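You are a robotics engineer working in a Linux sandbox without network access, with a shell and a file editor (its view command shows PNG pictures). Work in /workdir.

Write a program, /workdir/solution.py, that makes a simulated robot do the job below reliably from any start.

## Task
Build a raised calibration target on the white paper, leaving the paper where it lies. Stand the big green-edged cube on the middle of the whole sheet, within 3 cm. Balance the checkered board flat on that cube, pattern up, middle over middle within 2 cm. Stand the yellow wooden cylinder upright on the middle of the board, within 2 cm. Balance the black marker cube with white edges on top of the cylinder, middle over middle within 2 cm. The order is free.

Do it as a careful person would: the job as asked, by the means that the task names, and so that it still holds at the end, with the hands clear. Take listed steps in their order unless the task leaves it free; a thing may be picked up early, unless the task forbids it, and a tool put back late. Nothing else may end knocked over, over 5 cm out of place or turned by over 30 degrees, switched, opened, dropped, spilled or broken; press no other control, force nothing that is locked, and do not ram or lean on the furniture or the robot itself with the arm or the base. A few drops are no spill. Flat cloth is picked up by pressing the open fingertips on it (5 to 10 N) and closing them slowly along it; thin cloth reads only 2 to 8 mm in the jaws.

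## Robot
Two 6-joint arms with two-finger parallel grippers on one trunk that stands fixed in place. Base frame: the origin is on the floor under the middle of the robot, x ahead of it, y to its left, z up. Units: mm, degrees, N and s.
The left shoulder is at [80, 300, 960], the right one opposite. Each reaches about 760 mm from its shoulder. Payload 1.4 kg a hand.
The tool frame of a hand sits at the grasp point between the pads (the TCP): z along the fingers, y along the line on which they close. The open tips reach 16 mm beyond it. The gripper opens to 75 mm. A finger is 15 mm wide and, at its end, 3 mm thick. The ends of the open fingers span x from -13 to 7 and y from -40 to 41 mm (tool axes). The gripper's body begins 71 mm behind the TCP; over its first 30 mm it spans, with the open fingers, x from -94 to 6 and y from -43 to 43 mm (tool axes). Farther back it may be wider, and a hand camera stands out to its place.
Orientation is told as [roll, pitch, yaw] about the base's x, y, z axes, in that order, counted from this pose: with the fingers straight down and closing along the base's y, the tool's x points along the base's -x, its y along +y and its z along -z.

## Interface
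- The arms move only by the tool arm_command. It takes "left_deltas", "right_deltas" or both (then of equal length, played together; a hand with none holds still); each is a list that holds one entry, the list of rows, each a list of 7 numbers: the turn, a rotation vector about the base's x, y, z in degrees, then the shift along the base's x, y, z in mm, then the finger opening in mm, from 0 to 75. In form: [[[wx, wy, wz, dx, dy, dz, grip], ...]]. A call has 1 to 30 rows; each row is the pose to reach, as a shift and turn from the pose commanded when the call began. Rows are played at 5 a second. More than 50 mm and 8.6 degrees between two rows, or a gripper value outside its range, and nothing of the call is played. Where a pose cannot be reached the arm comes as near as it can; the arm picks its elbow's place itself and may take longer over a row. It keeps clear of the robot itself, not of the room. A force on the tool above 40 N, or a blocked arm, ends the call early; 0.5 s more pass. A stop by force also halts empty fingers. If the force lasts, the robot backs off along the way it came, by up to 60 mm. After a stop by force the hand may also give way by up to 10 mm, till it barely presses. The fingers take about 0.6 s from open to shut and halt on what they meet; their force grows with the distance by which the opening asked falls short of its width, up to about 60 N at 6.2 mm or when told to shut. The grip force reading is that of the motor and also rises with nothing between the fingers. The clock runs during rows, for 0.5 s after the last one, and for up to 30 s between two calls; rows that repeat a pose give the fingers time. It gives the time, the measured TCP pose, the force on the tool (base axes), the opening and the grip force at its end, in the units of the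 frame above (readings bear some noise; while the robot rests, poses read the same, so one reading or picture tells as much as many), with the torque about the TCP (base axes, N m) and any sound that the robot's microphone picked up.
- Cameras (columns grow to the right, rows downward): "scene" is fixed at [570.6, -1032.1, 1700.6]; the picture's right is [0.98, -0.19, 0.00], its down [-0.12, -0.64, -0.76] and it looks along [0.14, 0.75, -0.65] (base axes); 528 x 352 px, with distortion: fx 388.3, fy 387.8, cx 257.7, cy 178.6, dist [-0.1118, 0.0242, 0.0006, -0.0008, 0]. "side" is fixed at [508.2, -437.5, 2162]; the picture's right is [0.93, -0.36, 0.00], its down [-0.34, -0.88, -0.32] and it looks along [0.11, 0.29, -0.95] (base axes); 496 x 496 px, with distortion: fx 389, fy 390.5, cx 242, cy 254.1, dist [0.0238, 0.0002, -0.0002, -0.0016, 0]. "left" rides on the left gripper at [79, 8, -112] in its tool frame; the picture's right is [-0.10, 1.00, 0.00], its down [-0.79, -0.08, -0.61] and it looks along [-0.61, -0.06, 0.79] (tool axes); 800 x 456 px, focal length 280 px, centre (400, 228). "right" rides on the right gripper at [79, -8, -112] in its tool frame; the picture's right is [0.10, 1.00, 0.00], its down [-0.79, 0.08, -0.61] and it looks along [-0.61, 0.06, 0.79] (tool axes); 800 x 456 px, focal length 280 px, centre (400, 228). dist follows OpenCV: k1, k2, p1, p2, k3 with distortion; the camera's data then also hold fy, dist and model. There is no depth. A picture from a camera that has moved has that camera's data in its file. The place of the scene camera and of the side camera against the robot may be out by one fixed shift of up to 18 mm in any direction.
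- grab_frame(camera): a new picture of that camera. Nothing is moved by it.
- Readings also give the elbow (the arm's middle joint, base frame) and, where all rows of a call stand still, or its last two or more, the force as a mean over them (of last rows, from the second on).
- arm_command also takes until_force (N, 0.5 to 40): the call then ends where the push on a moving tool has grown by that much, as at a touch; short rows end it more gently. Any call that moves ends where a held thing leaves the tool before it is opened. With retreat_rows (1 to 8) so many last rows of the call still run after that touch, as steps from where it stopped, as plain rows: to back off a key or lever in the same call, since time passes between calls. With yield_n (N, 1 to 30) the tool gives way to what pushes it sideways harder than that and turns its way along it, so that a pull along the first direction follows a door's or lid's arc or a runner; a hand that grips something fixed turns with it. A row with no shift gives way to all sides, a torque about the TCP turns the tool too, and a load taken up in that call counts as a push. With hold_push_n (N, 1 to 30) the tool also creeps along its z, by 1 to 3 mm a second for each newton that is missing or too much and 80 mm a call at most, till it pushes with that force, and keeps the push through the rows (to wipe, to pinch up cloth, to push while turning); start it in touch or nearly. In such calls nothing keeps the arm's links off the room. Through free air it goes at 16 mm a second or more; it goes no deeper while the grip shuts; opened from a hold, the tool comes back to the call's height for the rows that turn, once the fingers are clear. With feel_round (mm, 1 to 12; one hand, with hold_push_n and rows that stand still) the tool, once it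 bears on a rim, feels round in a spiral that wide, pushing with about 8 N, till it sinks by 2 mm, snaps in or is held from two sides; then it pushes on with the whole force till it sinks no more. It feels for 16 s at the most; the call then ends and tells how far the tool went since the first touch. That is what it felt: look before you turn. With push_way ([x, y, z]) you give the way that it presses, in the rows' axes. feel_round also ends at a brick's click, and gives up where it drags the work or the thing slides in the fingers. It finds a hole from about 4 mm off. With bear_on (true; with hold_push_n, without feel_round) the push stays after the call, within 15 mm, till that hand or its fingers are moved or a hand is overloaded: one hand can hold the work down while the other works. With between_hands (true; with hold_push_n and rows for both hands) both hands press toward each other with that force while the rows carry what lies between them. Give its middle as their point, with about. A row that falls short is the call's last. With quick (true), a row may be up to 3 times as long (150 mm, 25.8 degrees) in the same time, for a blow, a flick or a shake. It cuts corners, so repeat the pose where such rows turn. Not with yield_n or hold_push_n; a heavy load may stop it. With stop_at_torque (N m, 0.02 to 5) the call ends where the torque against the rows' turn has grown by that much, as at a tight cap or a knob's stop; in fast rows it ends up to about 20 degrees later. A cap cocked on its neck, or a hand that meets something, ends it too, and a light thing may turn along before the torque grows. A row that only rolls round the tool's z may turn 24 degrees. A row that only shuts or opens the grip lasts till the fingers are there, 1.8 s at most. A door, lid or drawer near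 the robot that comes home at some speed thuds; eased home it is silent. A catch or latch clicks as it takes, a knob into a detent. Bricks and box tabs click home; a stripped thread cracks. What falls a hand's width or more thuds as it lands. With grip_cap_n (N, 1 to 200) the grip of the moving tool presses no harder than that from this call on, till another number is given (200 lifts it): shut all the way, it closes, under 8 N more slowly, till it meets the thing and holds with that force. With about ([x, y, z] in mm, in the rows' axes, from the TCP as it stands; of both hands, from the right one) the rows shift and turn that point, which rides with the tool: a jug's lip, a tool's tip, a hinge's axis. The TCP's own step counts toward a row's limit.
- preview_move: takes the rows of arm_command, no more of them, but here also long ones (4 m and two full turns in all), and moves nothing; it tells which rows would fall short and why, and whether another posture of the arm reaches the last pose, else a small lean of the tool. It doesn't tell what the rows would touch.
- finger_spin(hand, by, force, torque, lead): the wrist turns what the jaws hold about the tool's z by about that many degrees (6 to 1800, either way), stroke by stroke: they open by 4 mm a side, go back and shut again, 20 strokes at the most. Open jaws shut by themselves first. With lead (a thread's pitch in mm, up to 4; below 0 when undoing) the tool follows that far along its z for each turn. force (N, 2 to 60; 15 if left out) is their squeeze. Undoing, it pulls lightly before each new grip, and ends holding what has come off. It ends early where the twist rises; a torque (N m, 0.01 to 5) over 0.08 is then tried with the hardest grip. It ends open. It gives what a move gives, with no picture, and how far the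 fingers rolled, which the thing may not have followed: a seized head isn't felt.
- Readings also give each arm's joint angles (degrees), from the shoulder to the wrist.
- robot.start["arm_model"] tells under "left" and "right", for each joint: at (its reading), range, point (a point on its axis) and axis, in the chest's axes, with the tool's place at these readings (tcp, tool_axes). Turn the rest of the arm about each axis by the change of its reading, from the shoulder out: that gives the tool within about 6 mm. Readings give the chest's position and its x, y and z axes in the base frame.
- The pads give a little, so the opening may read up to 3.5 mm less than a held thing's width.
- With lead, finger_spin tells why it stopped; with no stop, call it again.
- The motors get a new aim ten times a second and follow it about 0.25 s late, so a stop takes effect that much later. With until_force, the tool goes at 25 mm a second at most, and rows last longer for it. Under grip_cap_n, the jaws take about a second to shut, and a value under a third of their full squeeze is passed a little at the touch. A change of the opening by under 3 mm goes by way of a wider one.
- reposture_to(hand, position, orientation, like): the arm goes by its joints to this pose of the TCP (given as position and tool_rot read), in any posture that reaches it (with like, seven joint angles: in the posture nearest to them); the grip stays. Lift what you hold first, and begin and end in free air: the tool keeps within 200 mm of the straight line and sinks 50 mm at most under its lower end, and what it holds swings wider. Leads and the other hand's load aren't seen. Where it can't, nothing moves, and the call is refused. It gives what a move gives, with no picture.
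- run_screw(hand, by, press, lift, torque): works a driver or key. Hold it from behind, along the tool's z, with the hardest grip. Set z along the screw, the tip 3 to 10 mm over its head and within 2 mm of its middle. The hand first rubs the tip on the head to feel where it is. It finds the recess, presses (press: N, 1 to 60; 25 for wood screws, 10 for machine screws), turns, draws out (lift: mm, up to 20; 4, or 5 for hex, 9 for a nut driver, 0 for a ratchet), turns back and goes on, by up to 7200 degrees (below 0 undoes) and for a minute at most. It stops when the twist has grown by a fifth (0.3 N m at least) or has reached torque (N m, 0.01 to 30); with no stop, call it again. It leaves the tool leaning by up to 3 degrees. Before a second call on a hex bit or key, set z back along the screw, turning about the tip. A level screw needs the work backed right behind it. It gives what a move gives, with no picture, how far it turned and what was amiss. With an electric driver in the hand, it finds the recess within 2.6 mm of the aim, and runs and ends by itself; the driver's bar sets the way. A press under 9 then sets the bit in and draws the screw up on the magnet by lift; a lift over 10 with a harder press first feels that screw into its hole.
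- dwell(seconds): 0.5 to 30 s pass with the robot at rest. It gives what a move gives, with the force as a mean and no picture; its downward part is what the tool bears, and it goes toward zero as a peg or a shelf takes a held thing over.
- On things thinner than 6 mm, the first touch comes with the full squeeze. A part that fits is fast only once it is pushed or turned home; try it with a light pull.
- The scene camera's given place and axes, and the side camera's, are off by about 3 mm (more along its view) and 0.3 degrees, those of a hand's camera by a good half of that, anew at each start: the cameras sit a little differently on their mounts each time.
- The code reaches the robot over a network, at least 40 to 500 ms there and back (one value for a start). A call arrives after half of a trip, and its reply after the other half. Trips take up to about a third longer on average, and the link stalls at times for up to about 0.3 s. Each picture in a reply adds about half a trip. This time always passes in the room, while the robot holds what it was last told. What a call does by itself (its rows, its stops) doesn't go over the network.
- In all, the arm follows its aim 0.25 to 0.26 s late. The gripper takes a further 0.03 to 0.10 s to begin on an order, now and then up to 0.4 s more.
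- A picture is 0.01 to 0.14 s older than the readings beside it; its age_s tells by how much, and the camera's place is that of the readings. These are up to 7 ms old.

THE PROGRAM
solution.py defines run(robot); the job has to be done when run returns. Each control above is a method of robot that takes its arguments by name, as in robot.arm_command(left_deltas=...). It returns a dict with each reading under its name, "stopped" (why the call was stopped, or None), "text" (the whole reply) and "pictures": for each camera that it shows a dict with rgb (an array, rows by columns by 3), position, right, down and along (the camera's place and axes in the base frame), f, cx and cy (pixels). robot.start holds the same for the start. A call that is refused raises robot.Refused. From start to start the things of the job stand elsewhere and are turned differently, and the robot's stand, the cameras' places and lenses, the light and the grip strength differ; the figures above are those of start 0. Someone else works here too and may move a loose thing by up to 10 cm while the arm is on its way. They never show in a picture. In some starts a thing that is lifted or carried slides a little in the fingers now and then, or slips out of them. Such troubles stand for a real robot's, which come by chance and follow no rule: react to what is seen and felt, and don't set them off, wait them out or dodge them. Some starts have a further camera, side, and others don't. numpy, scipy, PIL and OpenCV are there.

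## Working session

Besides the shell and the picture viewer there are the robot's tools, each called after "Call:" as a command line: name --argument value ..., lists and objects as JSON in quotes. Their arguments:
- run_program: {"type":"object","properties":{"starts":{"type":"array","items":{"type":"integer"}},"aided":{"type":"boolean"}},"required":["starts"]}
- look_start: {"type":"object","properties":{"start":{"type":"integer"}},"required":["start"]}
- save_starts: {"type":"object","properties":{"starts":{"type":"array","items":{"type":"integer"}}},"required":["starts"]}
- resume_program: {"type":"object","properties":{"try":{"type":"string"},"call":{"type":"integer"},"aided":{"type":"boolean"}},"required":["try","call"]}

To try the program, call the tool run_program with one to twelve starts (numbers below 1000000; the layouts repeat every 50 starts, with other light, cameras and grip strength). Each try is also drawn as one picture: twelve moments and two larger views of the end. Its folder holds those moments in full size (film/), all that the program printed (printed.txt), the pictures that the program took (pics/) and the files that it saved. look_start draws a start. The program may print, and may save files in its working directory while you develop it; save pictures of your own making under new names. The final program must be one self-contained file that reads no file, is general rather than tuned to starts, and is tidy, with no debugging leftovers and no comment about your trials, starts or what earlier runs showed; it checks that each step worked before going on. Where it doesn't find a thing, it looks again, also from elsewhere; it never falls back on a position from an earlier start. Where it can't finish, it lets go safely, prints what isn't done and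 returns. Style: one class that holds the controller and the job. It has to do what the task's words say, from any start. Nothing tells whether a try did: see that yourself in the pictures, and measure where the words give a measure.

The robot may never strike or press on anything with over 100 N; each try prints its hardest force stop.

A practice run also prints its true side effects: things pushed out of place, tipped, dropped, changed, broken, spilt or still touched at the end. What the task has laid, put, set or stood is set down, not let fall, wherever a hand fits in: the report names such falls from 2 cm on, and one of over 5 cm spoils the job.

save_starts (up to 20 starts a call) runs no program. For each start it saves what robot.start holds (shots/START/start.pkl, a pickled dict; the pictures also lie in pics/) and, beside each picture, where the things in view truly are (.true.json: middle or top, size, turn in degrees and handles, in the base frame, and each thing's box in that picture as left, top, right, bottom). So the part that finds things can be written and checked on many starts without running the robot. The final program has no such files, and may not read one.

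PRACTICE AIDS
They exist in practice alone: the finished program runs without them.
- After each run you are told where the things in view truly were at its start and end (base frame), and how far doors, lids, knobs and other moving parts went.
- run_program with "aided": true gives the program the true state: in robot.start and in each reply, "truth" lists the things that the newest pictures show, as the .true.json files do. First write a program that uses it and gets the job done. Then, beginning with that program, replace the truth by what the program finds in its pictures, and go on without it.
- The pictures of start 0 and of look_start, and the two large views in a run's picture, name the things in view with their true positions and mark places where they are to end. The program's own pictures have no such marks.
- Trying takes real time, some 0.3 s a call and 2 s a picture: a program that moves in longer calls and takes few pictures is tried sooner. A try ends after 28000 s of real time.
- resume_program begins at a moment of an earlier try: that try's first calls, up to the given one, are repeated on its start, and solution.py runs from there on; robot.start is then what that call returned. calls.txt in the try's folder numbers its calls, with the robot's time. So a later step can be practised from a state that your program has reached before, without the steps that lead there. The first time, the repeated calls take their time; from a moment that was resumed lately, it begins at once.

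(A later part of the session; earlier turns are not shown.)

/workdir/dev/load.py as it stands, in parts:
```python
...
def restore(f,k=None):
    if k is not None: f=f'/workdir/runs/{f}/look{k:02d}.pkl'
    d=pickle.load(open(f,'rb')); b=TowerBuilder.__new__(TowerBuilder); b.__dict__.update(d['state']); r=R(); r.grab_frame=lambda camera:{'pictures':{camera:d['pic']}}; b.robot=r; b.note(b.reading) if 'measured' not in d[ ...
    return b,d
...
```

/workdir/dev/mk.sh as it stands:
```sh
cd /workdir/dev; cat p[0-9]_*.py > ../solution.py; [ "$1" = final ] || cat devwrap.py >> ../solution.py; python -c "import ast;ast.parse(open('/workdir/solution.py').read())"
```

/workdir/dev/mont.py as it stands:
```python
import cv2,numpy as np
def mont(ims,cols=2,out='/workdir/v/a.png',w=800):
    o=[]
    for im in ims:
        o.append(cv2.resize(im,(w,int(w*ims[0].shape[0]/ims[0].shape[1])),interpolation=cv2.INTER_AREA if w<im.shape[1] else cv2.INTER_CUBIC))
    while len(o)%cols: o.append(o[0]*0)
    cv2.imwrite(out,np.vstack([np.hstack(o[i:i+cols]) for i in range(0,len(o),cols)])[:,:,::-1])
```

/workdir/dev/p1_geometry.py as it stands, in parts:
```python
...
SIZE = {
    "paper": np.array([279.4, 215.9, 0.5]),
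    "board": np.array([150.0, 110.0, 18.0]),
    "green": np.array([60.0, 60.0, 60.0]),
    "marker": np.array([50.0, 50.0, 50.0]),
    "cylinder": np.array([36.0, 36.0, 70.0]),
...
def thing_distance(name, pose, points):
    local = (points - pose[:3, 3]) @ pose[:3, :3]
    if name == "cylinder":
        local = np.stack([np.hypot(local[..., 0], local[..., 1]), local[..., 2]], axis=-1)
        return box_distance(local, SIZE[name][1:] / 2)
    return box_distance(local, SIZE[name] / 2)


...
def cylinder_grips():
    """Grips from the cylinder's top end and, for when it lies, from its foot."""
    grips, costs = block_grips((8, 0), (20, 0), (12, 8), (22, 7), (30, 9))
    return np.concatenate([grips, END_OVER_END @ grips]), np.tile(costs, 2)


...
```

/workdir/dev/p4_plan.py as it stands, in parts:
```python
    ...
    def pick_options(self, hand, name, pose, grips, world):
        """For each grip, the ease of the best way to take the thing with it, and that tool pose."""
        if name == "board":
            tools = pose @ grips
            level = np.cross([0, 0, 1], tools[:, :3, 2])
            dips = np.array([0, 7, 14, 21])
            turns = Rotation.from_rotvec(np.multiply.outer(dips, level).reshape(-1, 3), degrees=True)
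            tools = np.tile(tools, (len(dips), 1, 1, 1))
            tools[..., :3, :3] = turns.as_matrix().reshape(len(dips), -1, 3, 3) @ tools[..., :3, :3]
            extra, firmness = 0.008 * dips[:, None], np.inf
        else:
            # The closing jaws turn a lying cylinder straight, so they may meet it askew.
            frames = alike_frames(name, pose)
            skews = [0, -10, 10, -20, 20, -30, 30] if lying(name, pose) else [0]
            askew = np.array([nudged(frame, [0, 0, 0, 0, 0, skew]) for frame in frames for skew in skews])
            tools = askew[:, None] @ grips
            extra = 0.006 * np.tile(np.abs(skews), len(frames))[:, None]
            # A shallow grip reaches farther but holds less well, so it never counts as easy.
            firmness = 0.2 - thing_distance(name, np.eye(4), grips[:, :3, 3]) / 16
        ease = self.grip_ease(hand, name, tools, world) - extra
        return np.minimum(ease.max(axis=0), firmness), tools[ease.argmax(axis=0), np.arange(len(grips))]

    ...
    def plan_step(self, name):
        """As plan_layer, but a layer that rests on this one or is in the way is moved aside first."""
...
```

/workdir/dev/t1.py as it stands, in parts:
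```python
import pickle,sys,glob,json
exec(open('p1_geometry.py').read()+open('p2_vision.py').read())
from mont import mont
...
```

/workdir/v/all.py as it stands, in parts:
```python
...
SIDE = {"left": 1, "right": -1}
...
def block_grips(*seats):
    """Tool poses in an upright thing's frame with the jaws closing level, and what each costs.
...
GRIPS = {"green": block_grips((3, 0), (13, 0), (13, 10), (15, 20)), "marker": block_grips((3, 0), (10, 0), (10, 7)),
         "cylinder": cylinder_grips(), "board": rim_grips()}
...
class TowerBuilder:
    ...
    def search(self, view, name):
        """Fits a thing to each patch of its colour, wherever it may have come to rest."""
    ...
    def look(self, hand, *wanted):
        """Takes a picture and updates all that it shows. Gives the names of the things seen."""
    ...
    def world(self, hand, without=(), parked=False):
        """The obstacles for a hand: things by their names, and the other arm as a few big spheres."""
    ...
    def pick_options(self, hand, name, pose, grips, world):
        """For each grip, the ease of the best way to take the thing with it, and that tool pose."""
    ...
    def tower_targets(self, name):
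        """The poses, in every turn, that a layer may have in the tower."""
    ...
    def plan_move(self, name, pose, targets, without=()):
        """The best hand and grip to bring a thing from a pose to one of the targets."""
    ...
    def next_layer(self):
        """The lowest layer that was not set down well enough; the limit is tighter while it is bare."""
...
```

```bash
cd /workdir; for d in runs/049_*; do echo "== $d"; awk '/SLIP at/{p=1} p&&(/SLIP|PLAN|Setback/){print substr($0,1,130)} p&&/look/&&/cyl\[[^]]*\]t/{match($0,/cyl\[[^]]*\]t[0-9\/]*/); print "      ",$3,substr($0,RSTART,RLENGTH)} /PLAN marker/{if(p) exit}' $d/log.txt | head -22; done
```

```text
== runs/049_start651
[104 230s] SLIP at [ 643.5  -58.2 1013.6]
[105 232s] Setback test slip
       look33 cyl[-5.3  4.   0.5]t89/90
[110 246s] PLAN cylinder relay left ease 0.75 pitch 82 heading -79 offsets [2.1 1.6 inf inf] grip [0. 0. 8.]
       look34 cyl[-3.7  3.8  0.5]t89/90
       look37 cyl[-5.7  2.1 -0.7]t0/1
[131 299s] PLAN cylinder direct left ease 0.99 pitch 59 heading 0 offsets [2.2 1.8 inf inf] grip [0. 0. 8.]
       look44 cyl[-2.5  3.2  0.2]t0/1
[150 348s] PLAN marker direct right ease 1.06 pitch 75 heading 12 offsets [2.1 3.5 3.6 inf] grip [0. 0. 3.]
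== runs/049_start654
[100 203s] SLIP at [ 658.7 -105.2  997.7]
[101 205s] Setback test slip
[105 215s] PLAN cylinder direct right ease 1.04 pitch 64 heading 0 offsets [0.4 2.5 inf inf] grip [ 0.  0. 20.]
       look36 cyl[10.2  1.7  0.5]t0/1
       look37 cyl[10.6  1.4  0.5]t0/1
[125 252s] PLAN marker relay left ease 1.06 pitch 40 heading -42 offsets [0.3 3.4 6.1 inf] grip [ 0.  0. 10.]
== runs/049_start658
[105 209s] SLIP at [ 657.4   -5.7 1015.2]
[106 211s] Setback test slip
       look33 cyl[ 1.2  9.7 -0. ]t89/90
[111 225s] NO PLAN cylinder
[111 225s] Setback no way to take the cylinder
[114 243s] NO PLAN cylinder
[114 243s] Setback no way to take the cylinder
       look35 cyl[-0.5  9.7 -0.1]t89/90
[117 260s] NO PLAN cylinder
[117 260s] Setback no way to take the cylinder
       look36 cyl[-0.3  9.4 -0.1]t89/90
[120 277s] NO PLAN cylinder
[120 277s] Setback no way to take the cylinder
[123 294s] NO PLAN cylinder
[123 294s] Setback no way to take the cylinder
[126 311s] NO PLAN cylinder
[126 311s] Setback no way to take the cylinder
       look39 cyl[-0.6  9.4 -0.1]t89/90
[129 329s] NO PLAN cylinder
[129 329s] Setback no way to take the cylinder
[132 345s] NO PLAN cylinder
[132 345s] Setback no way to take the cylinder
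== runs/049_start662
[98 230s] SLIP at [ 662.2  -65.  1013.6]
[99 232s] Setback test slip
       look32 cyl[ 0.5  0.9 -0. ]t89/90
[103 244s] PLAN cylinder relay right ease 0.52 pitch 50 heading 29 offsets [10.7  0.9  inf  inf] grip [  4.5  -0.  -27.4]
       look33 cyl[ 0.6  0.6 -0.1]t89/90
       look34 cyl[ 1.5  1.  -0.2]t89/90
       look35 cyl[ 1.8  1.3 -0.2]t89/90
       look36 cyl[-2.3  3.3  0.2]t89/90
       look37 cyl[-1.4  2.7  0.3]t89/90
       look38 cyl[-0.9  3.4 -0. ]t89/90
[123 296s] PLAN cylinder direct right ease 0.83 pitch 1 heading -81 offsets [10.7  0.9  inf  inf] grip [-8.   0.  12.3]
       look39 cyl[-0.7  1.6  0. ]t89/90
       look40 cyl[-0.6  1.2 -0. ]t89/90
       look41 cyl[-0.6  1.2 -0. ]t89/90
       look42 cyl[1.  2.6 2.1]t0/2
       look43 cyl[ 1.6 -3.  -1.1]t1/2
       look44 cyl[-0.6  1.3 -1.7]t0/1
[145 349s] PLAN marker direct left ease 1.06 pitch 72 heading -8 offsets [10.6  1.2  2.6  inf] grip [0. 0. 3.]
== runs/049_start666
[97 208s] SLIP at [ 651.  -174.8 1010.8]
[98 210s] Setback test slip
       look32 cyl[-7.3 -1.3 -0. ]t89/90
[102 221s] PLAN cylinder relay right ease 0.74 pitch 50 heading 31 offsets [3.1 3.1 inf inf] grip [ 5.1  0.  18.1]
       look33 cyl[-7.1 -1.5 -0. ]t89/90
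       look34 cyl[-6.9 -1.4 -0.1]t89/90
       look35 cyl[-6.6 -1.1 -0.1]t89/90
       look36 cyl[-7.9 -1.5 -1.9]t0/1
[123 266s] PLAN cylinder direct right ease 1.07 pitch 56 heading -55 offsets [3.1 3.1 inf inf] grip [0. 0. 8.]
       look42 cyl[-6.1  0.6  0.1]t10/9
[134 292s] Setback the cylinder cannot be set down as it is held
       look43 cyl[-5.5 -0.8 -1.7]t0/2
       look44 cyl[-5.1 -1.5 -1.8]t0/2
[145 317s] PLAN cylinder direct right ease 1.10 pitch 59 heading 39 offsets [3.1 3.8 inf inf] grip [0. 0. 8.]
       look49 cyl[-6.5  1.   0.4]t0/1
[167 368s] PLAN marker direct right ease 1.04 pitch 60 heading -13 offsets [3.2 3.  6.1 inf] grip [0. 0. 3.]
== runs/049_start671
[108 227s] SLIP at [ 650.5  -17.2 1019.5]
[109 229s] Setback test slip
[113 241s] PLAN cylinder direct right ease 1.05 pitch 56 heading 31 offsets [2.1 1.2 inf inf] grip [0. 0. 8.]
       look40 cyl[-0.2 -5.8  0.4]t0/1
[133 280s] PLAN marker direct right ease 1.07 pitch 84 heading 11 offsets [2.3 1.8 9.2 inf] grip [0. 0. 3.]
== runs/049_start673
[97 202s] SLIP at [ 636.3  -31.9 1011.8]
[98 204s] Setback test slip
       look32 cyl[ 0.6  3.9 -0.1]t89/90
[102 216s] PLAN cylinder relay right ease 0.50 pitch 50 heading 21 offsets [1.9 0.6 inf inf] grip [ 4.5  0.  27.4]
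       look33 cyl[ 0.6  3.7 -0.1]t89/90
       look34 cyl[ 0.7  3.6 -0.1]t89/90
       look35 cyl[ 0.9  3.6 -0.1]t89/90
       look36 cyl[-1.9  3.3 -4.8]t1/2
       look37 cyl[-2.2  3.3 -5.2]t0/2
[122 260s] PLAN cylinder direct left ease 1.10 pitch 72 heading 0 offsets [2.2 1.  inf inf] grip [0. 0. 8.]
[142 309s] PLAN marker direct left ease 1.05 pitch 67 heading -26 offsets [2.  1.1 2.6 inf] grip [0. 0. 3.]
== runs/049_start677
[113 230s] SLIP at [ 621.6   17.2 1012.7]
[114 232s] Setback test slip
[118 243s] PLAN cylinder direct right ease 0.82 pitch 64 heading 71 offsets [2.  1.6 inf inf] grip [ 0.  0. 20.]
[138 281s] PLAN marker direct left ease 1.05 pitch 67 heading -33 offsets [1.9 3.  3.4 inf] grip [0. 0. 3.]
== runs/049_start683
[98 228s] SLIP at [ 680.   -24.2 1017. ]
[99 230s] Setback test slip
[103 242s] PLAN cylinder direct right ease 0.29 pitch 72 heading 55 offsets [1.4 5.8 inf inf] grip [-8.6  0.  32.8]
[124 292s] PLAN marker direct left ease 1.08 pitch 71 heading 23 offsets [1.4 4.3 5.7 inf] grip [ 0.  0. 10.]
== runs/049_start688
[98 203s] SLIP at [627.7 -60.3 994.2]
[99 205s] Setback test slip
[103 216s] PLAN cylinder direct left ease 0.91 pitch 64 heading -15 offsets [1.7 0.7 inf inf] grip [ 0.  0. 20.]
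[117 247s] Setback the left hand stopped in row 12 (left hand): the held thing left the tool; the commanded pose is now the measur
       look36 cyl[-3.3 -0.6 -0. ]t89/90
[121 258s] PLAN cylinder relay right ease 0.50 pitch 50 heading 28 offsets [1.4 0.6 inf inf] grip [  4.5  -0.  -27.4]
       look37 cyl[-3.1 -0.6 -0.1]t89/90
       look38 cyl[-2.2  0.1 -0.2]t89/90
       look39 cyl[-2.1  0.3 -0.2]t89/90
       look40 cyl[-6.8  3.5 -0.1]t89/91
       look41 cyl[-6.4  4.6 -0.3]t89/90
       look42 cyl[-4.6  3.9 -0. ]t89/90
[146 319s] PLAN cylinder direct right ease 0.83 pitch 1 heading -79 offsets [1.3 0.6 inf inf] grip [-8.   0.  12.3]
       look43 cyl[-4.2  1.8  0. ]t89/90
       look44 cyl[-4.1  1.4 -0. ]t89/90
       look45 cyl[-4.1  1.5 -0. ]t89/90
       look46 cyl[-1.3  2.8  3.4]t1/2
       look47 cyl[-0.9 -2.3 -0.8]t1/2
       look48 cyl[-2.4  2.2  0.7]t1/1
[173 375s] PLAN marker direct left ease 1.08 pitch 71 heading -31 offsets [1.3 0.8 5.6 inf] grip [ 0.  0. 10.]
== runs/049_start692
[128 263s] SLIP at [ 630.5  -11.4 1012.5]
[129 265s] Setback test slip
       look50 cyl[-9.9 -4.6 -0. ]t89/90
[152 309s] PLAN cylinder relay right ease 0.75 pitch 54 heading -10 offsets [2.2 0.4 inf inf] grip [ 4.7  0.  18.5]
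       look51 cyl[-9.2 -5.1  0. ]t89/90
       look52 cyl[-9.1 -5.4 -0.1]t89/90
       look53 cyl[-9.  -5.3 -0.1]t89/90
       look54 cyl[-11.1  -4.9  -1.8]t0/1
       look55 cyl[-11.3  -5.5  -2.3]t0/1
[173 355s] PLAN cylinder direct right ease 1.04 pitch 60 heading 0 offsets [2.2 0.4 inf inf] grip [0. 0. 8.]
       look60 cyl[-6.9 -2.1 -0.3]t0/1
[193 396s] PLAN marker direct left ease 1.08 pitch 72 heading 19 offsets [1.9 1.5 5.5 inf] grip [ 0.  0. 10.]
== runs/049_start697
[128 254s] SLIP at [ 565.3    1.8 1007.7]
[129 255s] Setback test slip
       look41 cyl[-4.6 -0.1  0.3]t89/90
[134 269s] PLAN cylinder relay left ease 0.69 pitch 82 heading -93 offsets [0.7 0.7 inf inf] grip [0. 0. 8.]
       look42 cyl[-5.5 -1.1  0.3]t89/90
       look46 cyl[-6.3 -0.5 -1. ]t0/1
[156 325s] PLAN cylinder direct left ease 1.11 pitch 55 heading -71 offsets [0.7 0.7 inf inf] grip [ 0.  0. 20.]
[176 368s] PLAN marker direct left ease 1.05 pitch 56 heading 5 offsets [0.7 1.1 8.  inf] grip [0. 0. 3.]
```

View /workdir/runs/049_start658/film.png

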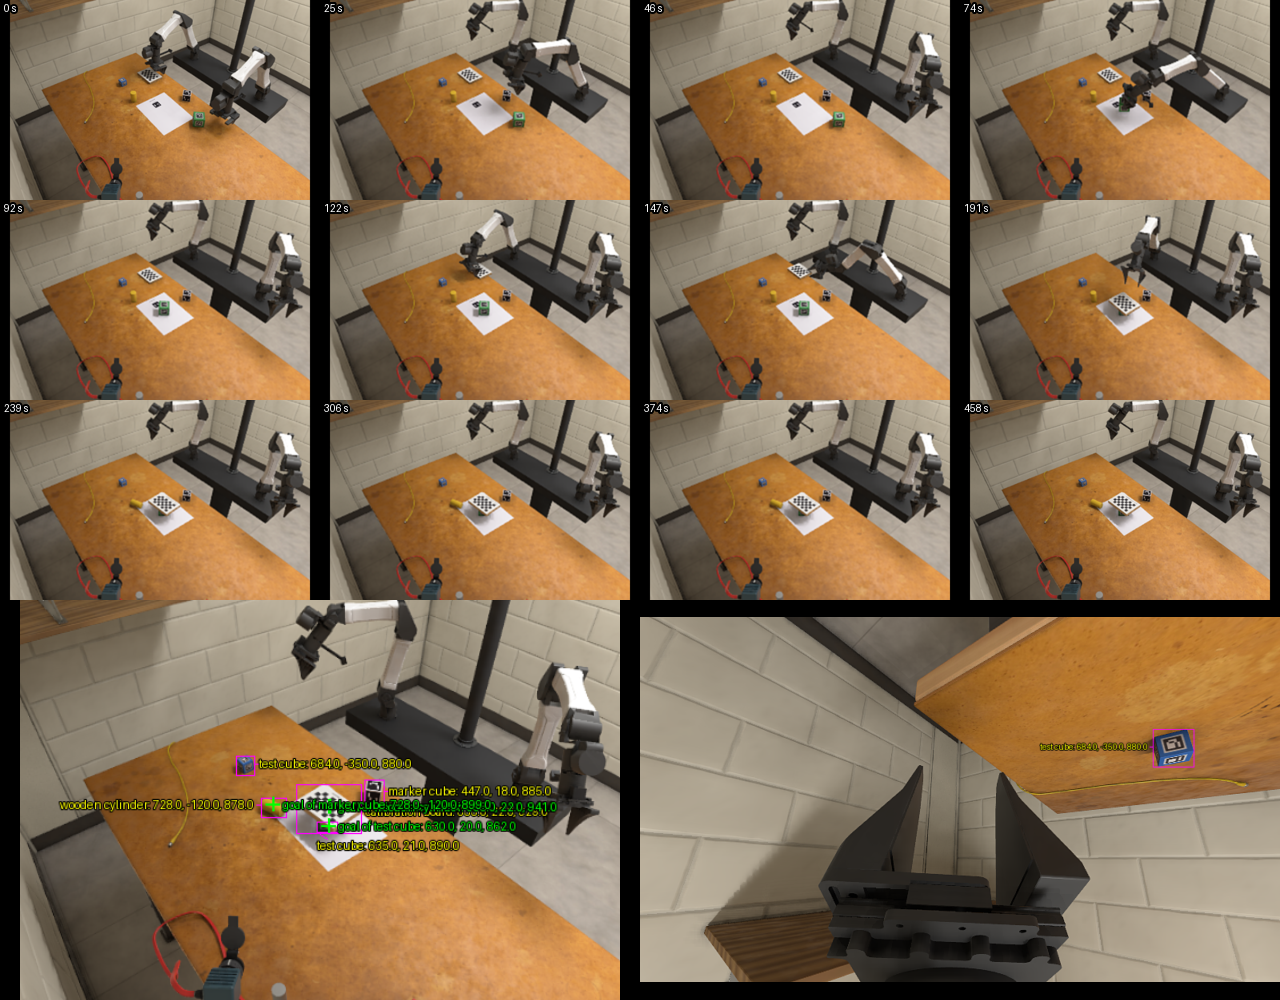

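```bash
cd /workdir/dev; grep -h "PLAN \(cyl\|marker\|green\)" ../runs/04[1-9]_*/log.txt ../runs/03[6-9]_*/log.txt --exclude-dir=x | awk '{print $4, $0}' | python -c "
import sys,re,collections
c=collections.Counter()
for l in sys.stdin:
    n=l.split()[0]; g=[float(x) for x in re.findall(r'-?\d+\.?\d*',l.split('grip')[1])]
    c[n,int(round(g[2]/4)*4)]+=1
for k in sorted(c): print(k,c[k])
"; cat > c22.py <<'E'
exec(open('load.py').read())
import re
from multiprocessing import Pool
def one(r):
    k=None; out=[]
    for l in open(f'/workdir/runs/{r}/log.txt'):
        m=re.search(r'look(\d+) ',l)
        if m: k=int(m.group(1))
        if 'PLAN cylinder' in l and 'inf inf inf' not in l: break
    else: return None
    b,d=restore(r,k); b.look(d['hand'],*d['wanted']); keep=GRIPS['cylinder']; o=''
    for seat in ((0,0),(4,0),(8,0),(14,0),(20,0)):
        GRIPS['cylinder']=block_grips(seat); p=b.plan_move('cylinder',b.things['cylinder'],b.tower_targets('cylinder'))
        pk=max(b.pick_options(h,'cylinder',b.things['cylinder'],GRIPS['cylinder'][0],b.world(h,('cylinder',),parked=True))[0].max() for h in SIDE)
        o+=' %5.2f/%4.2f'%(p['ease'],pk)
    GRIPS['cylinder']=keep
    return r,o,b.things['cylinder'][:2,3].round(),l.split('PLAN')[1].split('pitch')[0],l.split('grip')[1].strip()
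R_=sorted(os.path.basename(p) for p in glob.glob('/workdir/runs/04[189]_*'))
with Pool(2) as P:
    for o in P.map(one,R_):
        if o: print(*o)
E
python c22.py
```

```text
041_start407  -1.00/-0.02 -1.00/-0.04 -0.05/0.10 -0.05/0.27 -0.05/0.27 [727. -54.]  cylinder relay right ease 0.66  [-7.2  0.  15.5]
041_start410   0.41/0.41  0.62/0.62  0.97/0.97  1.03/1.03  1.04/1.04 [ 726. -192.]  cylinder direct right ease 1.04  [ 0.  0. 20.]
041_start414   0.65/1.07  0.63/1.08  0.98/1.10  1.05/1.12  1.04/1.14 [ 609. -174.]  cylinder direct right ease 1.04  [ 0.  0. 20.]
041_start415   0.44/1.07  0.61/1.08  0.96/1.09  1.00/1.09  1.04/1.11 [ 685. -222.]  cylinder direct right ease 1.04  [ 0.  0. 20.]
041_start417   1.05/1.05  1.05/1.05  1.05/1.05  1.06/1.06  1.07/1.07 [ 658. -384.]  cylinder direct right ease 1.05  [0. 0. 8.]
041_start419  -0.06/0.29 -0.06/0.30 -0.06/0.25 -0.06/0.62  0.27/0.85 [ 749. -282.]  cylinder relay right ease 0.85  [ 0.  0. 20.]
041_start420   0.15/1.07  0.05/1.08  0.09/1.10  0.61/1.12  0.55/1.14 [ 598. -222.]  cylinder direct right ease 0.75  [-7.2  0.  15.5]
041_start422  -0.06/1.07 -0.06/1.08 -0.06/1.10 -0.06/1.12  0.28/1.14 [ 622. -151.]  cylinder relay right ease 1.09  [0. 0. 8.]
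041_start424   1.04/1.07  1.05/1.08  1.04/1.09  1.06/1.11  1.06/1.13 [ 545. -232.]  cylinder direct right ease 1.04  [0. 0. 8.]
041_start426   1.07/1.07  1.08/1.08  1.09/1.10  1.11/1.12  1.11/1.14 [ 655. -225.]  cylinder direct right ease 1.09  [0. 0. 8.]
041_start427   0.39/1.07  0.63/1.08  0.98/1.10  1.00/1.12  1.04/1.14 [ 597. -118.]  cylinder direct left ease 1.04  [ 0.  0. 20.]
041_start429   0.29/1.07  0.63/1.08  0.98/1.10  0.84/1.10  1.04/1.11 [ 678. -205.]  cylinder direct right ease 1.04  [ 0.  0. 20.]
048_start600   0.30/1.07  0.50/1.08  0.41/1.10  0.63/1.12  1.00/1.14 [ 558. -308.]  cylinder direct right ease 1.00  [ 0.  0. 20.]
048_start603   0.82/1.07  0.72/1.08  0.97/1.10  1.05/1.12  1.05/1.14 [ 582. -165.]  cylinder direct right ease 1.05  [ 0.  0. 20.]
048_start607  -1.00/-0.00 -1.00/-0.01 -0.04/0.10 -0.04/0.27 -0.04/0.27 [726. -53.]  cylinder relay right ease 0.65  [-7.2  0.  15.5]
048_start611   0.41/1.07  0.63/1.08  0.98/1.10  0.98/1.12  1.04/1.11 [ 645. -150.]  cylinder direct right ease 1.04  [ 0.  0. 20.]
048_start615   0.51/1.07  0.62/1.08  0.97/1.08  1.04/1.09  1.04/1.11 [ 685. -223.]  cylinder direct right ease 1.04  [ 0.  0. 20.]
048_start619  -0.06/0.29 -0.06/0.26 -0.06/0.20 -0.06/0.62  0.26/0.81 [ 751. -279.]  cylinder relay right ease 0.81  [ 0.  0. 20.]
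048_start623   0.29/1.07  0.64/1.08  0.67/1.10  0.62/1.12  1.04/1.12 [ 625. -250.]  cylinder direct right ease 1.04  [ 0.  0. 20.]
048_start628   1.05/1.07  1.04/1.08  1.01/1.08  1.06/1.09  1.06/1.10 [ 634. -266.]  cylinder direct right ease 1.06  [ 0.  0. 20.]
048_start632   1.04/1.07  1.02/1.08  1.05/1.10  1.06/1.12  1.06/1.14 [ 513. -182.]  cylinder direct right ease 1.05  [0. 0. 8.]
048_start637   1.05/1.07  1.05/1.08  1.04/1.10  1.06/1.12  1.07/1.14 [ 604. -246.]  cylinder direct right ease 1.04  [0. 0. 8.]
048_start641   1.05/1.07  1.06/1.08  1.05/1.10  1.06/1.12  1.08/1.11 [ 646. -103.]  cylinder direct right ease 1.05  [0. 0. 8.]
048_start646   0.30/1.07  0.24/1.08  0.15/1.09  0.63/1.10  0.74/1.11 [ 641. -215.]  cylinder direct right ease 0.74  [ 0.  0. 20.]
049_start651   1.04/1.07  1.05/1.08  1.04/1.10  1.06/1.12  1.07/1.12 [ 663. -234.]  cylinder direct right ease 1.04  [0. 0. 8.]
049_start654   0.33/1.07  0.63/1.08  0.97/1.10  0.89/1.10  1.04/1.11 [ 638. -267.]  cylinder direct right ease 1.04  [ 0.  0. 20.]
049_start658   0.28/0.88  0.63/0.82  0.84/0.97  0.69/1.06  1.04/1.05 [ 718. -158.]  cylinder direct right ease 1.04  [ 0.  0. 20.]
049_start662   1.01/1.07  0.91/1.08  0.97/1.09  1.06/1.11  1.05/1.11 [ 684. -256.]  cylinder direct right ease 1.05  [ 0.  0. 20.]
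049_start666   1.05/1.07  1.06/1.08  1.07/1.10  1.08/1.12  1.08/1.14 [ 652. -290.]  cylinder direct right ease 1.07  [0. 0. 8.]
049_start671   1.04/1.04  1.04/1.04  1.04/1.04  1.06/1.06  1.07/1.07 [ 707. -126.]  cylinder direct right ease 1.04  [0. 0. 8.]
049_start673   0.28/1.07  0.63/1.08  0.65/1.10  0.62/1.12  1.04/1.14 [ 593. -292.]  cylinder direct right ease 1.04  [ 0.  0. 20.]
049_start677   0.34/1.07  0.63/1.08  0.98/1.10  0.94/1.12  1.04/1.14 [ 599. -115.]  cylinder direct left ease 1.04  [ 0.  0. 20.]
049_start683  -1.00/-0.06 -1.00/-0.01 -1.00/-0.05 -1.00/-0.06  0.26/0.26 [ 757. -167.]  cylinder direct right ease 0.64  [-6.5  0.  24.6]
049_start688   0.30/1.07  0.33/1.08  0.23/1.10  0.63/1.12  0.84/1.14 [ 568. -210.]  cylinder direct right ease 0.84  [ 0.  0. 20.]
049_start692   0.58/1.07  0.63/1.08  0.98/1.10  1.04/1.12  1.04/1.14 [ 586. -215.]  cylinder direct right ease 1.04  [ 0.  0. 20.]
049_start697   1.07/1.07  1.08/1.08  1.09/1.09  1.09/1.11  1.11/1.13 [ 464. -165.]  cylinder direct left ease 1.09  [0. 0. 8.]Traceback (most recent call last):
  File "<string>", line 5, in <module>
    n=l.split()[0]; g=[float(x) for x in re.findall(r'-?\d+\.?\d*',l.split('grip')[1])]
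                                                                   ~~~~~~~~~~~~~~~^^^
IndexError: list index out of range
```

```bash
cd /workdir/dev; python - <<'E'
def sub(f,a,b):
    s=open(f).read(); assert s.count(a)==1,(f,a,s.count(a)); open(f,'w').write(s.replace(a,b))
sub('p4_plan.py','''            # A shallow grip reaches farther but holds less well, so it never counts as easy.
            firmness = 0.2 - thing_distance(name, np.eye(4), grips[:, :3, 3]) / 16
''','''            # A shallow or high grip reaches farther but holds less well, so it never counts as easy.
            inside = -thing_distance(name, np.eye(4), grips[:, :3, 3])
            under_top = SIZE[name][2] / 2 - np.abs(grips[:, 2, 3])
            firmness = np.minimum(0.2 + inside / 16, 0.4 + under_top / 42)
''')
sub('p1_geometry.py','block_grips((8, 0), (20, 0), (12, 8), (22, 7), (30, 9))','block_grips((8, 0), (14, 0), (20, 0), (12, 8), (22, 7), (30, 9))')
E
cat > c23.py <<'E'
exec(open('load.py').read())
import re
from multiprocessing import Pool
def one(r):
    k=None; out=[]; done=set()
    for l in open(f'/workdir/runs/{r}/log.txt'):
        m=re.search(r'look(\d+) ',l)
        if m: k=int(m.group(1))
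        m=re.search(r'PLAN (green|cylinder|marker) (\w+) (\w+) ease (\S+) pitch (\d+).*grip (.*)',l)
        if 'Setback' in l or 'FALSE' in l: break
        if m and m.group(1) not in done:
            b,d=restore(r,k); b.look(d['hand'],*d['wanted']); n=b.next_layer(); done.add(n); t=time.time(); p=b.plan_step(n)
            if 'tool' not in p: continue
            out.append('%s %-8s old %-6s %s p%s %-18s new %-8s %-6s %.2f p%d %s %.1fs'%(r,*m.group(1,2,4,5,6),p['name'],'relay' if p.get('relay') else 'direct',p['ease'],np.degrees(np.arccos(-p['tool'][2,2])),p['grip'][:3,3],time.time()-t))
    return out
R_=sorted(os.path.basename(p) for p in glob.glob('/workdir/runs/04[189]_*'))
with Pool(2) as P:
    for l in sorted(sum(P.map(one,R_),[]),key=lambda l:l.split()[1]): print(l[4:])
E
python c23.py
```

```text
start407 cylinder old relay  0.66 p64 [-7.2  0.  15.5]   new cylinder relay  0.66 p64 [-7.2  0.  15.5] 1.9s
start410 cylinder old direct 1.04 p64 [ 0.  0. 20.]      new cylinder direct 0.97 p60 [0. 0. 8.] 0.2s
start414 cylinder old direct 1.04 p60 [ 0.  0. 20.]      new cylinder direct 0.98 p60 [0. 0. 8.] 0.3s
start415 cylinder old direct 1.04 p64 [ 0.  0. 20.]      new cylinder direct 0.96 p60 [0. 0. 8.] 0.3s
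start417 cylinder old direct 1.05 p56 [0. 0. 8.]         new cylinder direct 1.04 p56 [0. 0. 8.] 0.3s
start419 cylinder old relay  0.85 p64 [ 0.  0. 20.]      new cylinder relay  0.76 p64 [ 0.  0. 20.] 2.1s
start420 cylinder old direct 0.75 p64 [-7.2  0.  15.5]   new cylinder direct 0.75 p64 [-7.2  0.  15.5] 0.3s
start422 cylinder old relay  1.09 p40 [0. 0. 8.]         new cylinder relay  0.99 p36 [0. 0. 8.] 5.1s
start424 cylinder old direct 1.04 p56 [0. 0. 8.]         new cylinder direct 1.04 p56 [0. 0. 8.] 0.8s
start426 cylinder old direct 1.09 p52 [0. 0. 8.]         new cylinder direct 1.04 p48 [0. 0. 8.] 0.3s
start427 cylinder old direct 1.04 p64 [ 0.  0. 20.]      new cylinder direct 0.98 p60 [0. 0. 8.] 0.7s
start429 cylinder old direct 1.04 p64 [ 0.  0. 20.]      new cylinder direct 0.98 p60 [0. 0. 8.] 0.3s
start600 cylinder old direct 1.00 p63 [ 0.  0. 20.]      new cylinder direct 0.76 p63 [ 0.  0. 20.] 0.4s
start603 cylinder old direct 1.05 p60 [ 0.  0. 20.]      new cylinder direct 0.97 p60 [0. 0. 8.] 0.5s
start607 cylinder old relay  0.65 p64 [-7.2  0.  15.5]   new cylinder relay  0.65 p64 [-7.2  0.  15.5] 2.1s
start611 cylinder old direct 1.04 p64 [ 0.  0. 20.]      new cylinder direct 0.98 p60 [0. 0. 8.] 0.3s
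start615 cylinder old direct 1.04 p64 [ 0.  0. 20.]      new cylinder direct 0.97 p60 [0. 0. 8.] 0.2s
start619 cylinder old relay  0.81 p64 [ 0.  0. 20.]      new cylinder relay  0.76 p64 [ 0.  0. 20.] 1.9s
start623 cylinder old direct 1.04 p64 [ 0.  0. 20.]      new cylinder direct 0.76 p64 [ 0.  0. 20.] 0.4s
start628 cylinder old direct 1.06 p60 [ 0.  0. 20.]      new cylinder direct 1.01 p56 [0. 0. 8.] 0.2s
start632 cylinder old direct 1.05 p60 [0. 0. 8.]         new cylinder direct 1.04 p60 [0. 0. 8.] 0.6s
start637 cylinder old direct 1.04 p56 [0. 0. 8.]         new cylinder direct 1.04 p56 [0. 0. 8.] 0.3s
start641 cylinder old direct 1.05 p56 [0. 0. 8.]         new cylinder direct 1.04 p56 [0. 0. 8.] 0.3s
start646 cylinder old direct 0.74 p64 [ 0.  0. 20.]      new cylinder direct 0.74 p64 [ 0.  0. 20.] 0.2s
start651 cylinder old direct 1.04 p56 [0. 0. 8.]         new cylinder direct 1.04 p56 [0. 0. 8.] 0.2s
start654 cylinder old direct 1.04 p64 [ 0.  0. 20.]      new cylinder direct 0.97 p60 [0. 0. 8.] 0.3s
start658 cylinder old direct 1.04 p64 [ 0.  0. 20.]      new cylinder direct 0.84 p60 [0. 0. 8.] 0.2s
start662 cylinder old direct 1.05 p60 [ 0.  0. 20.]      new cylinder direct 0.97 p60 [0. 0. 8.] 0.4s
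start666 cylinder old direct 1.07 p56 [0. 0. 8.]         new cylinder direct 1.04 p52 [0. 0. 8.] 0.4s
start671 cylinder old direct 1.04 p56 [0. 0. 8.]         new cylinder direct 1.04 p56 [0. 0. 8.] 0.2s
start673 cylinder old direct 1.04 p64 [ 0.  0. 20.]      new cylinder direct 0.76 p64 [ 0.  0. 20.] 0.3s
start677 cylinder old direct 1.04 p64 [ 0.  0. 20.]      new cylinder direct 0.98 p60 [0. 0. 8.] 0.4s
start683 cylinder old direct 0.64 p68 [-6.5  0.  24.6]   new cylinder direct 0.64 p68 [-6.5  0.  24.6] 2.7s
start688 cylinder old direct 0.84 p63 [ 0.  0. 20.]      new cylinder direct 0.76 p63 [ 0.  0. 20.] 0.4s
start692 cylinder old direct 1.04 p64 [ 0.  0. 20.]      new cylinder direct 0.98 p60 [0. 0. 8.] 0.4s
start697 cylinder old direct 1.09 p52 [0. 0. 8.]         new cylinder direct 1.04 p48 [0. 0. 8.] 1.1s
start410 green    old direct 1.06 p44 [0. 0. 3.]         new green    direct 1.04 p40 [0. 0. 3.] 0.1s
start414 green    old direct 1.06 p47 [0. 0. 3.]         new green    direct 1.04 p47 [0. 0. 3.] 0.0s
start415 green    old direct 1.06 p52 [0. 0. 3.]         new green    direct 1.04 p48 [0. 0. 3.] 0.1s
start417 green    old direct 1.00 p60 [ 0.  0. 13.]      new green    direct 0.80 p60 [ 0.  0. 13.] 0.1s
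start419 green    old relay  0.48 p31 [0. 0. 3.]         new green    relay  0.48 p31 [0. 0. 3.] 1.7s
start420 green    old direct 1.06 p43 [0. 0. 3.]         new green    direct 1.04 p43 [0. 0. 3.] 0.1s
start422 green    old direct 1.06 p44 [0. 0. 3.]         new green    direct 1.04 p40 [0. 0. 3.] 0.1s
start424 green    old direct 1.04 p51 [0. 0. 3.]         new green    direct 1.04 p51 [0. 0. 3.] 0.1s
start426 green    old direct 1.06 p52 [0. 0. 3.]         new green    direct 1.04 p48 [0. 0. 3.] 0.1s
start427 green    old direct 1.06 p43 [0. 0. 3.]         new green    direct 1.04 p43 [0. 0. 3.] 0.1s
start429 green    old direct 1.05 p51 [0. 0. 3.]         new green    direct 1.04 p51 [0. 0. 3.] 0.1s
start600 green    old direct 1.06 p52 [0. 0. 3.]         new green    direct 1.04 p48 [0. 0. 3.] 0.1s
start603 green    old direct 1.06 p47 [0. 0. 3.]         new green    direct 1.04 p47 [0. 0. 3.] 0.1s
start611 green    old direct 1.06 p48 [0. 0. 3.]         new green    direct 1.04 p48 [0. 0. 3.] 0.1s
start615 green    old direct 1.06 p51 [0. 0. 3.]         new green    direct 1.04 p47 [0. 0. 3.] 0.1s
start619 green    old relay  0.45 p31 [0. 0. 3.]         new green    relay  0.45 p31 [0. 0. 3.] 1.6s
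start623 green    old direct 1.06 p51 [0. 0. 3.]         new green    direct 1.04 p47 [0. 0. 3.] 0.0s
start628 green    old direct 1.06 p51 [0. 0. 3.]         new green    direct 1.04 p51 [0. 0. 3.] 0.0s
start632 green    old direct 1.06 p51 [0. 0. 3.]         new green    direct 1.04 p47 [0. 0. 3.] 0.3s
start637 green    old direct 1.05 p31 [0. 0. 3.]         new green    direct 1.04 p31 [0. 0. 3.] 0.1s
start641 green    old direct 1.06 p35 [0. 0. 3.]         new green    direct 1.04 p35 [0. 0. 3.] 0.1s
start646 green    old direct 1.05 p43 [0. 0. 3.]         new green    direct 1.04 p43 [0. 0. 3.] 0.1s
start651 green    old direct 1.05 p51 [0. 0. 3.]         new green    direct 1.04 p51 [0. 0. 3.] 0.1s
start654 green    old direct 1.05 p51 [0. 0. 3.]         new green    direct 1.04 p51 [0. 0. 3.] 0.0s
start658 green    old direct 1.06 p51 [0. 0. 3.]         new green    direct 1.04 p47 [0. 0. 3.] 0.1s
start662 green    old direct 1.06 p51 [0. 0. 3.]         new green    direct 1.04 p47 [0. 0. 3.] 0.2s
start666 green    old direct 0.95 p60 [-8.7  0.  18. ]   new green    direct 0.62 p60 [ 0.  0. 13.] 1.2s
start671 green    old direct 1.06 p36 [0. 0. 3.]         new green    direct 1.04 p36 [0. 0. 3.] 0.1s
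start673 green    old direct 1.06 p51 [0. 0. 3.]         new green    direct 1.04 p47 [0. 0. 3.] 0.1s
start677 green    old direct 1.06 p43 [0. 0. 3.]         new green    direct 1.04 p43 [0. 0. 3.] 0.1s
start683 green    old direct 1.06 p48 [0. 0. 3.]         new green    direct 1.04 p48 [0. 0. 3.] 0.1s
start688 green    old direct 1.06 p47 [0. 0. 3.]         new green    direct 1.04 p43 [0. 0. 3.] 0.0s
start692 green    old direct 1.06 p48 [0. 0. 3.]         new green    direct 1.04 p48 [0. 0. 3.] 0.1s
start697 green    old direct 1.06 p39 [0. 0. 3.]         new green    direct 1.04 p39 [0. 0. 3.] 0.1s
start407 marker   old relay  1.04 p39 [0. 0. 3.]         new green    direct 0.56 p59 [ 0.  0. 13.] 0.9s
start407 marker   old direct 1.07 p84 [0. 0. 3.]         new marker   direct 0.92 p76 [0. 0. 3.] 0.0s
start410 marker   old direct 1.05 p55 [0. 0. 3.]         new marker   direct 0.92 p55 [0. 0. 3.] 0.2s
start414 marker   old direct 1.05 p63 [0. 0. 3.]         new marker   direct 0.92 p63 [0. 0. 3.] 0.1s
start415 marker   old direct 1.05 p67 [0. 0. 3.]         new marker   direct 0.92 p63 [0. 0. 3.] 0.1s
start417 marker   old direct 1.05 p68 [0. 0. 3.]         new marker   direct 0.92 p64 [0. 0. 3.] 0.1s
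start419 marker   old direct 1.07 p83 [0. 0. 3.]         new marker   direct 0.92 p79 [0. 0. 3.] 0.0s
start420 marker   old direct 1.05 p64 [0. 0. 3.]         new marker   direct 0.92 p60 [0. 0. 3.] 0.1s
start422 marker   old direct 1.05 p63 [0. 0. 3.]         new marker   direct 0.92 p59 [0. 0. 3.] 0.2s
start424 marker   old direct 0.90 p67 [-6.5  0.  12.6]   new marker   direct 0.71 p71 [-6.7  0.  12.2] 0.0s
start426 marker   old direct 1.05 p56 [0. 0. 3.]         new marker   direct 0.92 p52 [0. 0. 3.] 0.1s
start427 marker   old direct 1.05 p63 [0. 0. 3.]         new marker   direct 0.92 p59 [0. 0. 3.] 0.1s
start429 marker   old direct 1.05 p68 [0. 0. 3.]         new marker   direct 0.92 p68 [0. 0. 3.] 0.1s
start607 marker   old relay  1.04 p39 [0. 0. 3.]         new green    direct 0.57 p59 [ 0.  0. 13.] 1.2s
```

```bash
cd /workdir/dev; sed -i 's|0.4 + under_top / 42|0.5 + under_top / 45|' p4_plan.py; python c23.py | awk '{k=$2" "$NF; print}' | grep -v "new green    direct 1.0" | cut -c1-125 | awk '$0!~/\[0. 0. [38].\] [0-9.]*s$/ || /relay/'; sh mk.sh
```

```text
start407 cylinder old relay  0.66 p64 [-7.2  0.  15.5]   new cylinder relay  0.66 p64 [-7.2  0.  15.5] 1.7s
start419 cylinder old relay  0.85 p64 [ 0.  0. 20.]      new cylinder relay  0.83 p64 [ 0.  0. 20.] 1.8s
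start420 cylinder old direct 0.75 p64 [-7.2  0.  15.5]   new cylinder direct 0.75 p64 [-7.2  0.  15.5] 0.3s
start422 cylinder old relay  1.09 p40 [0. 0. 8.]         new cylinder relay  1.07 p40 [0. 0. 8.] 4.3s
start600 cylinder old direct 1.00 p63 [ 0.  0. 20.]      new cylinder direct 0.83 p63 [ 0.  0. 20.] 0.5s
start607 cylinder old relay  0.65 p64 [-7.2  0.  15.5]   new cylinder relay  0.65 p64 [-7.2  0.  15.5] 1.5s
start619 cylinder old relay  0.81 p64 [ 0.  0. 20.]      new cylinder relay  0.81 p64 [ 0.  0. 20.] 2.2s
start623 cylinder old direct 1.04 p64 [ 0.  0. 20.]      new cylinder direct 0.83 p64 [ 0.  0. 20.] 0.3s
start646 cylinder old direct 0.74 p64 [ 0.  0. 20.]      new cylinder direct 0.74 p64 [ 0.  0. 20.] 0.3s
start673 cylinder old direct 1.04 p64 [ 0.  0. 20.]      new cylinder direct 0.83 p64 [ 0.  0. 20.] 0.3s
start683 cylinder old direct 0.64 p68 [-6.5  0.  24.6]   new cylinder direct 0.64 p68 [-6.5  0.  24.6] 2.4s
start688 cylinder old direct 0.84 p63 [ 0.  0. 20.]      new cylinder direct 0.83 p63 [ 0.  0. 20.] 0.4s
start417 green    old direct 1.00 p60 [ 0.  0. 13.]      new green    direct 0.88 p60 [ 0.  0. 13.] 0.1s
start419 green    old relay  0.48 p31 [0. 0. 3.]         new green    relay  0.48 p31 [0. 0. 3.] 2.7s
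start619 green    old relay  0.45 p31 [0. 0. 3.]         new green    relay  0.45 p31 [0. 0. 3.] 1.4s
start666 green    old direct 0.95 p60 [-8.7  0.  18. ]   new green    relay  1.04 p32 [0. 0. 3.] 2.5s
start407 marker   old relay  1.04 p39 [0. 0. 3.]         new marker   relay  0.99 p35 [0. 0. 3.] 1.2s
start424 marker   old direct 0.90 p67 [-6.5  0.  12.6]   new marker   direct 0.78 p67 [-6.5  0.  12.6] 0.1s
start607 marker   old relay  1.04 p39 [0. 0. 3.]         new marker   relay  0.99 p35 [0. 0. 3.] 1.3s
```

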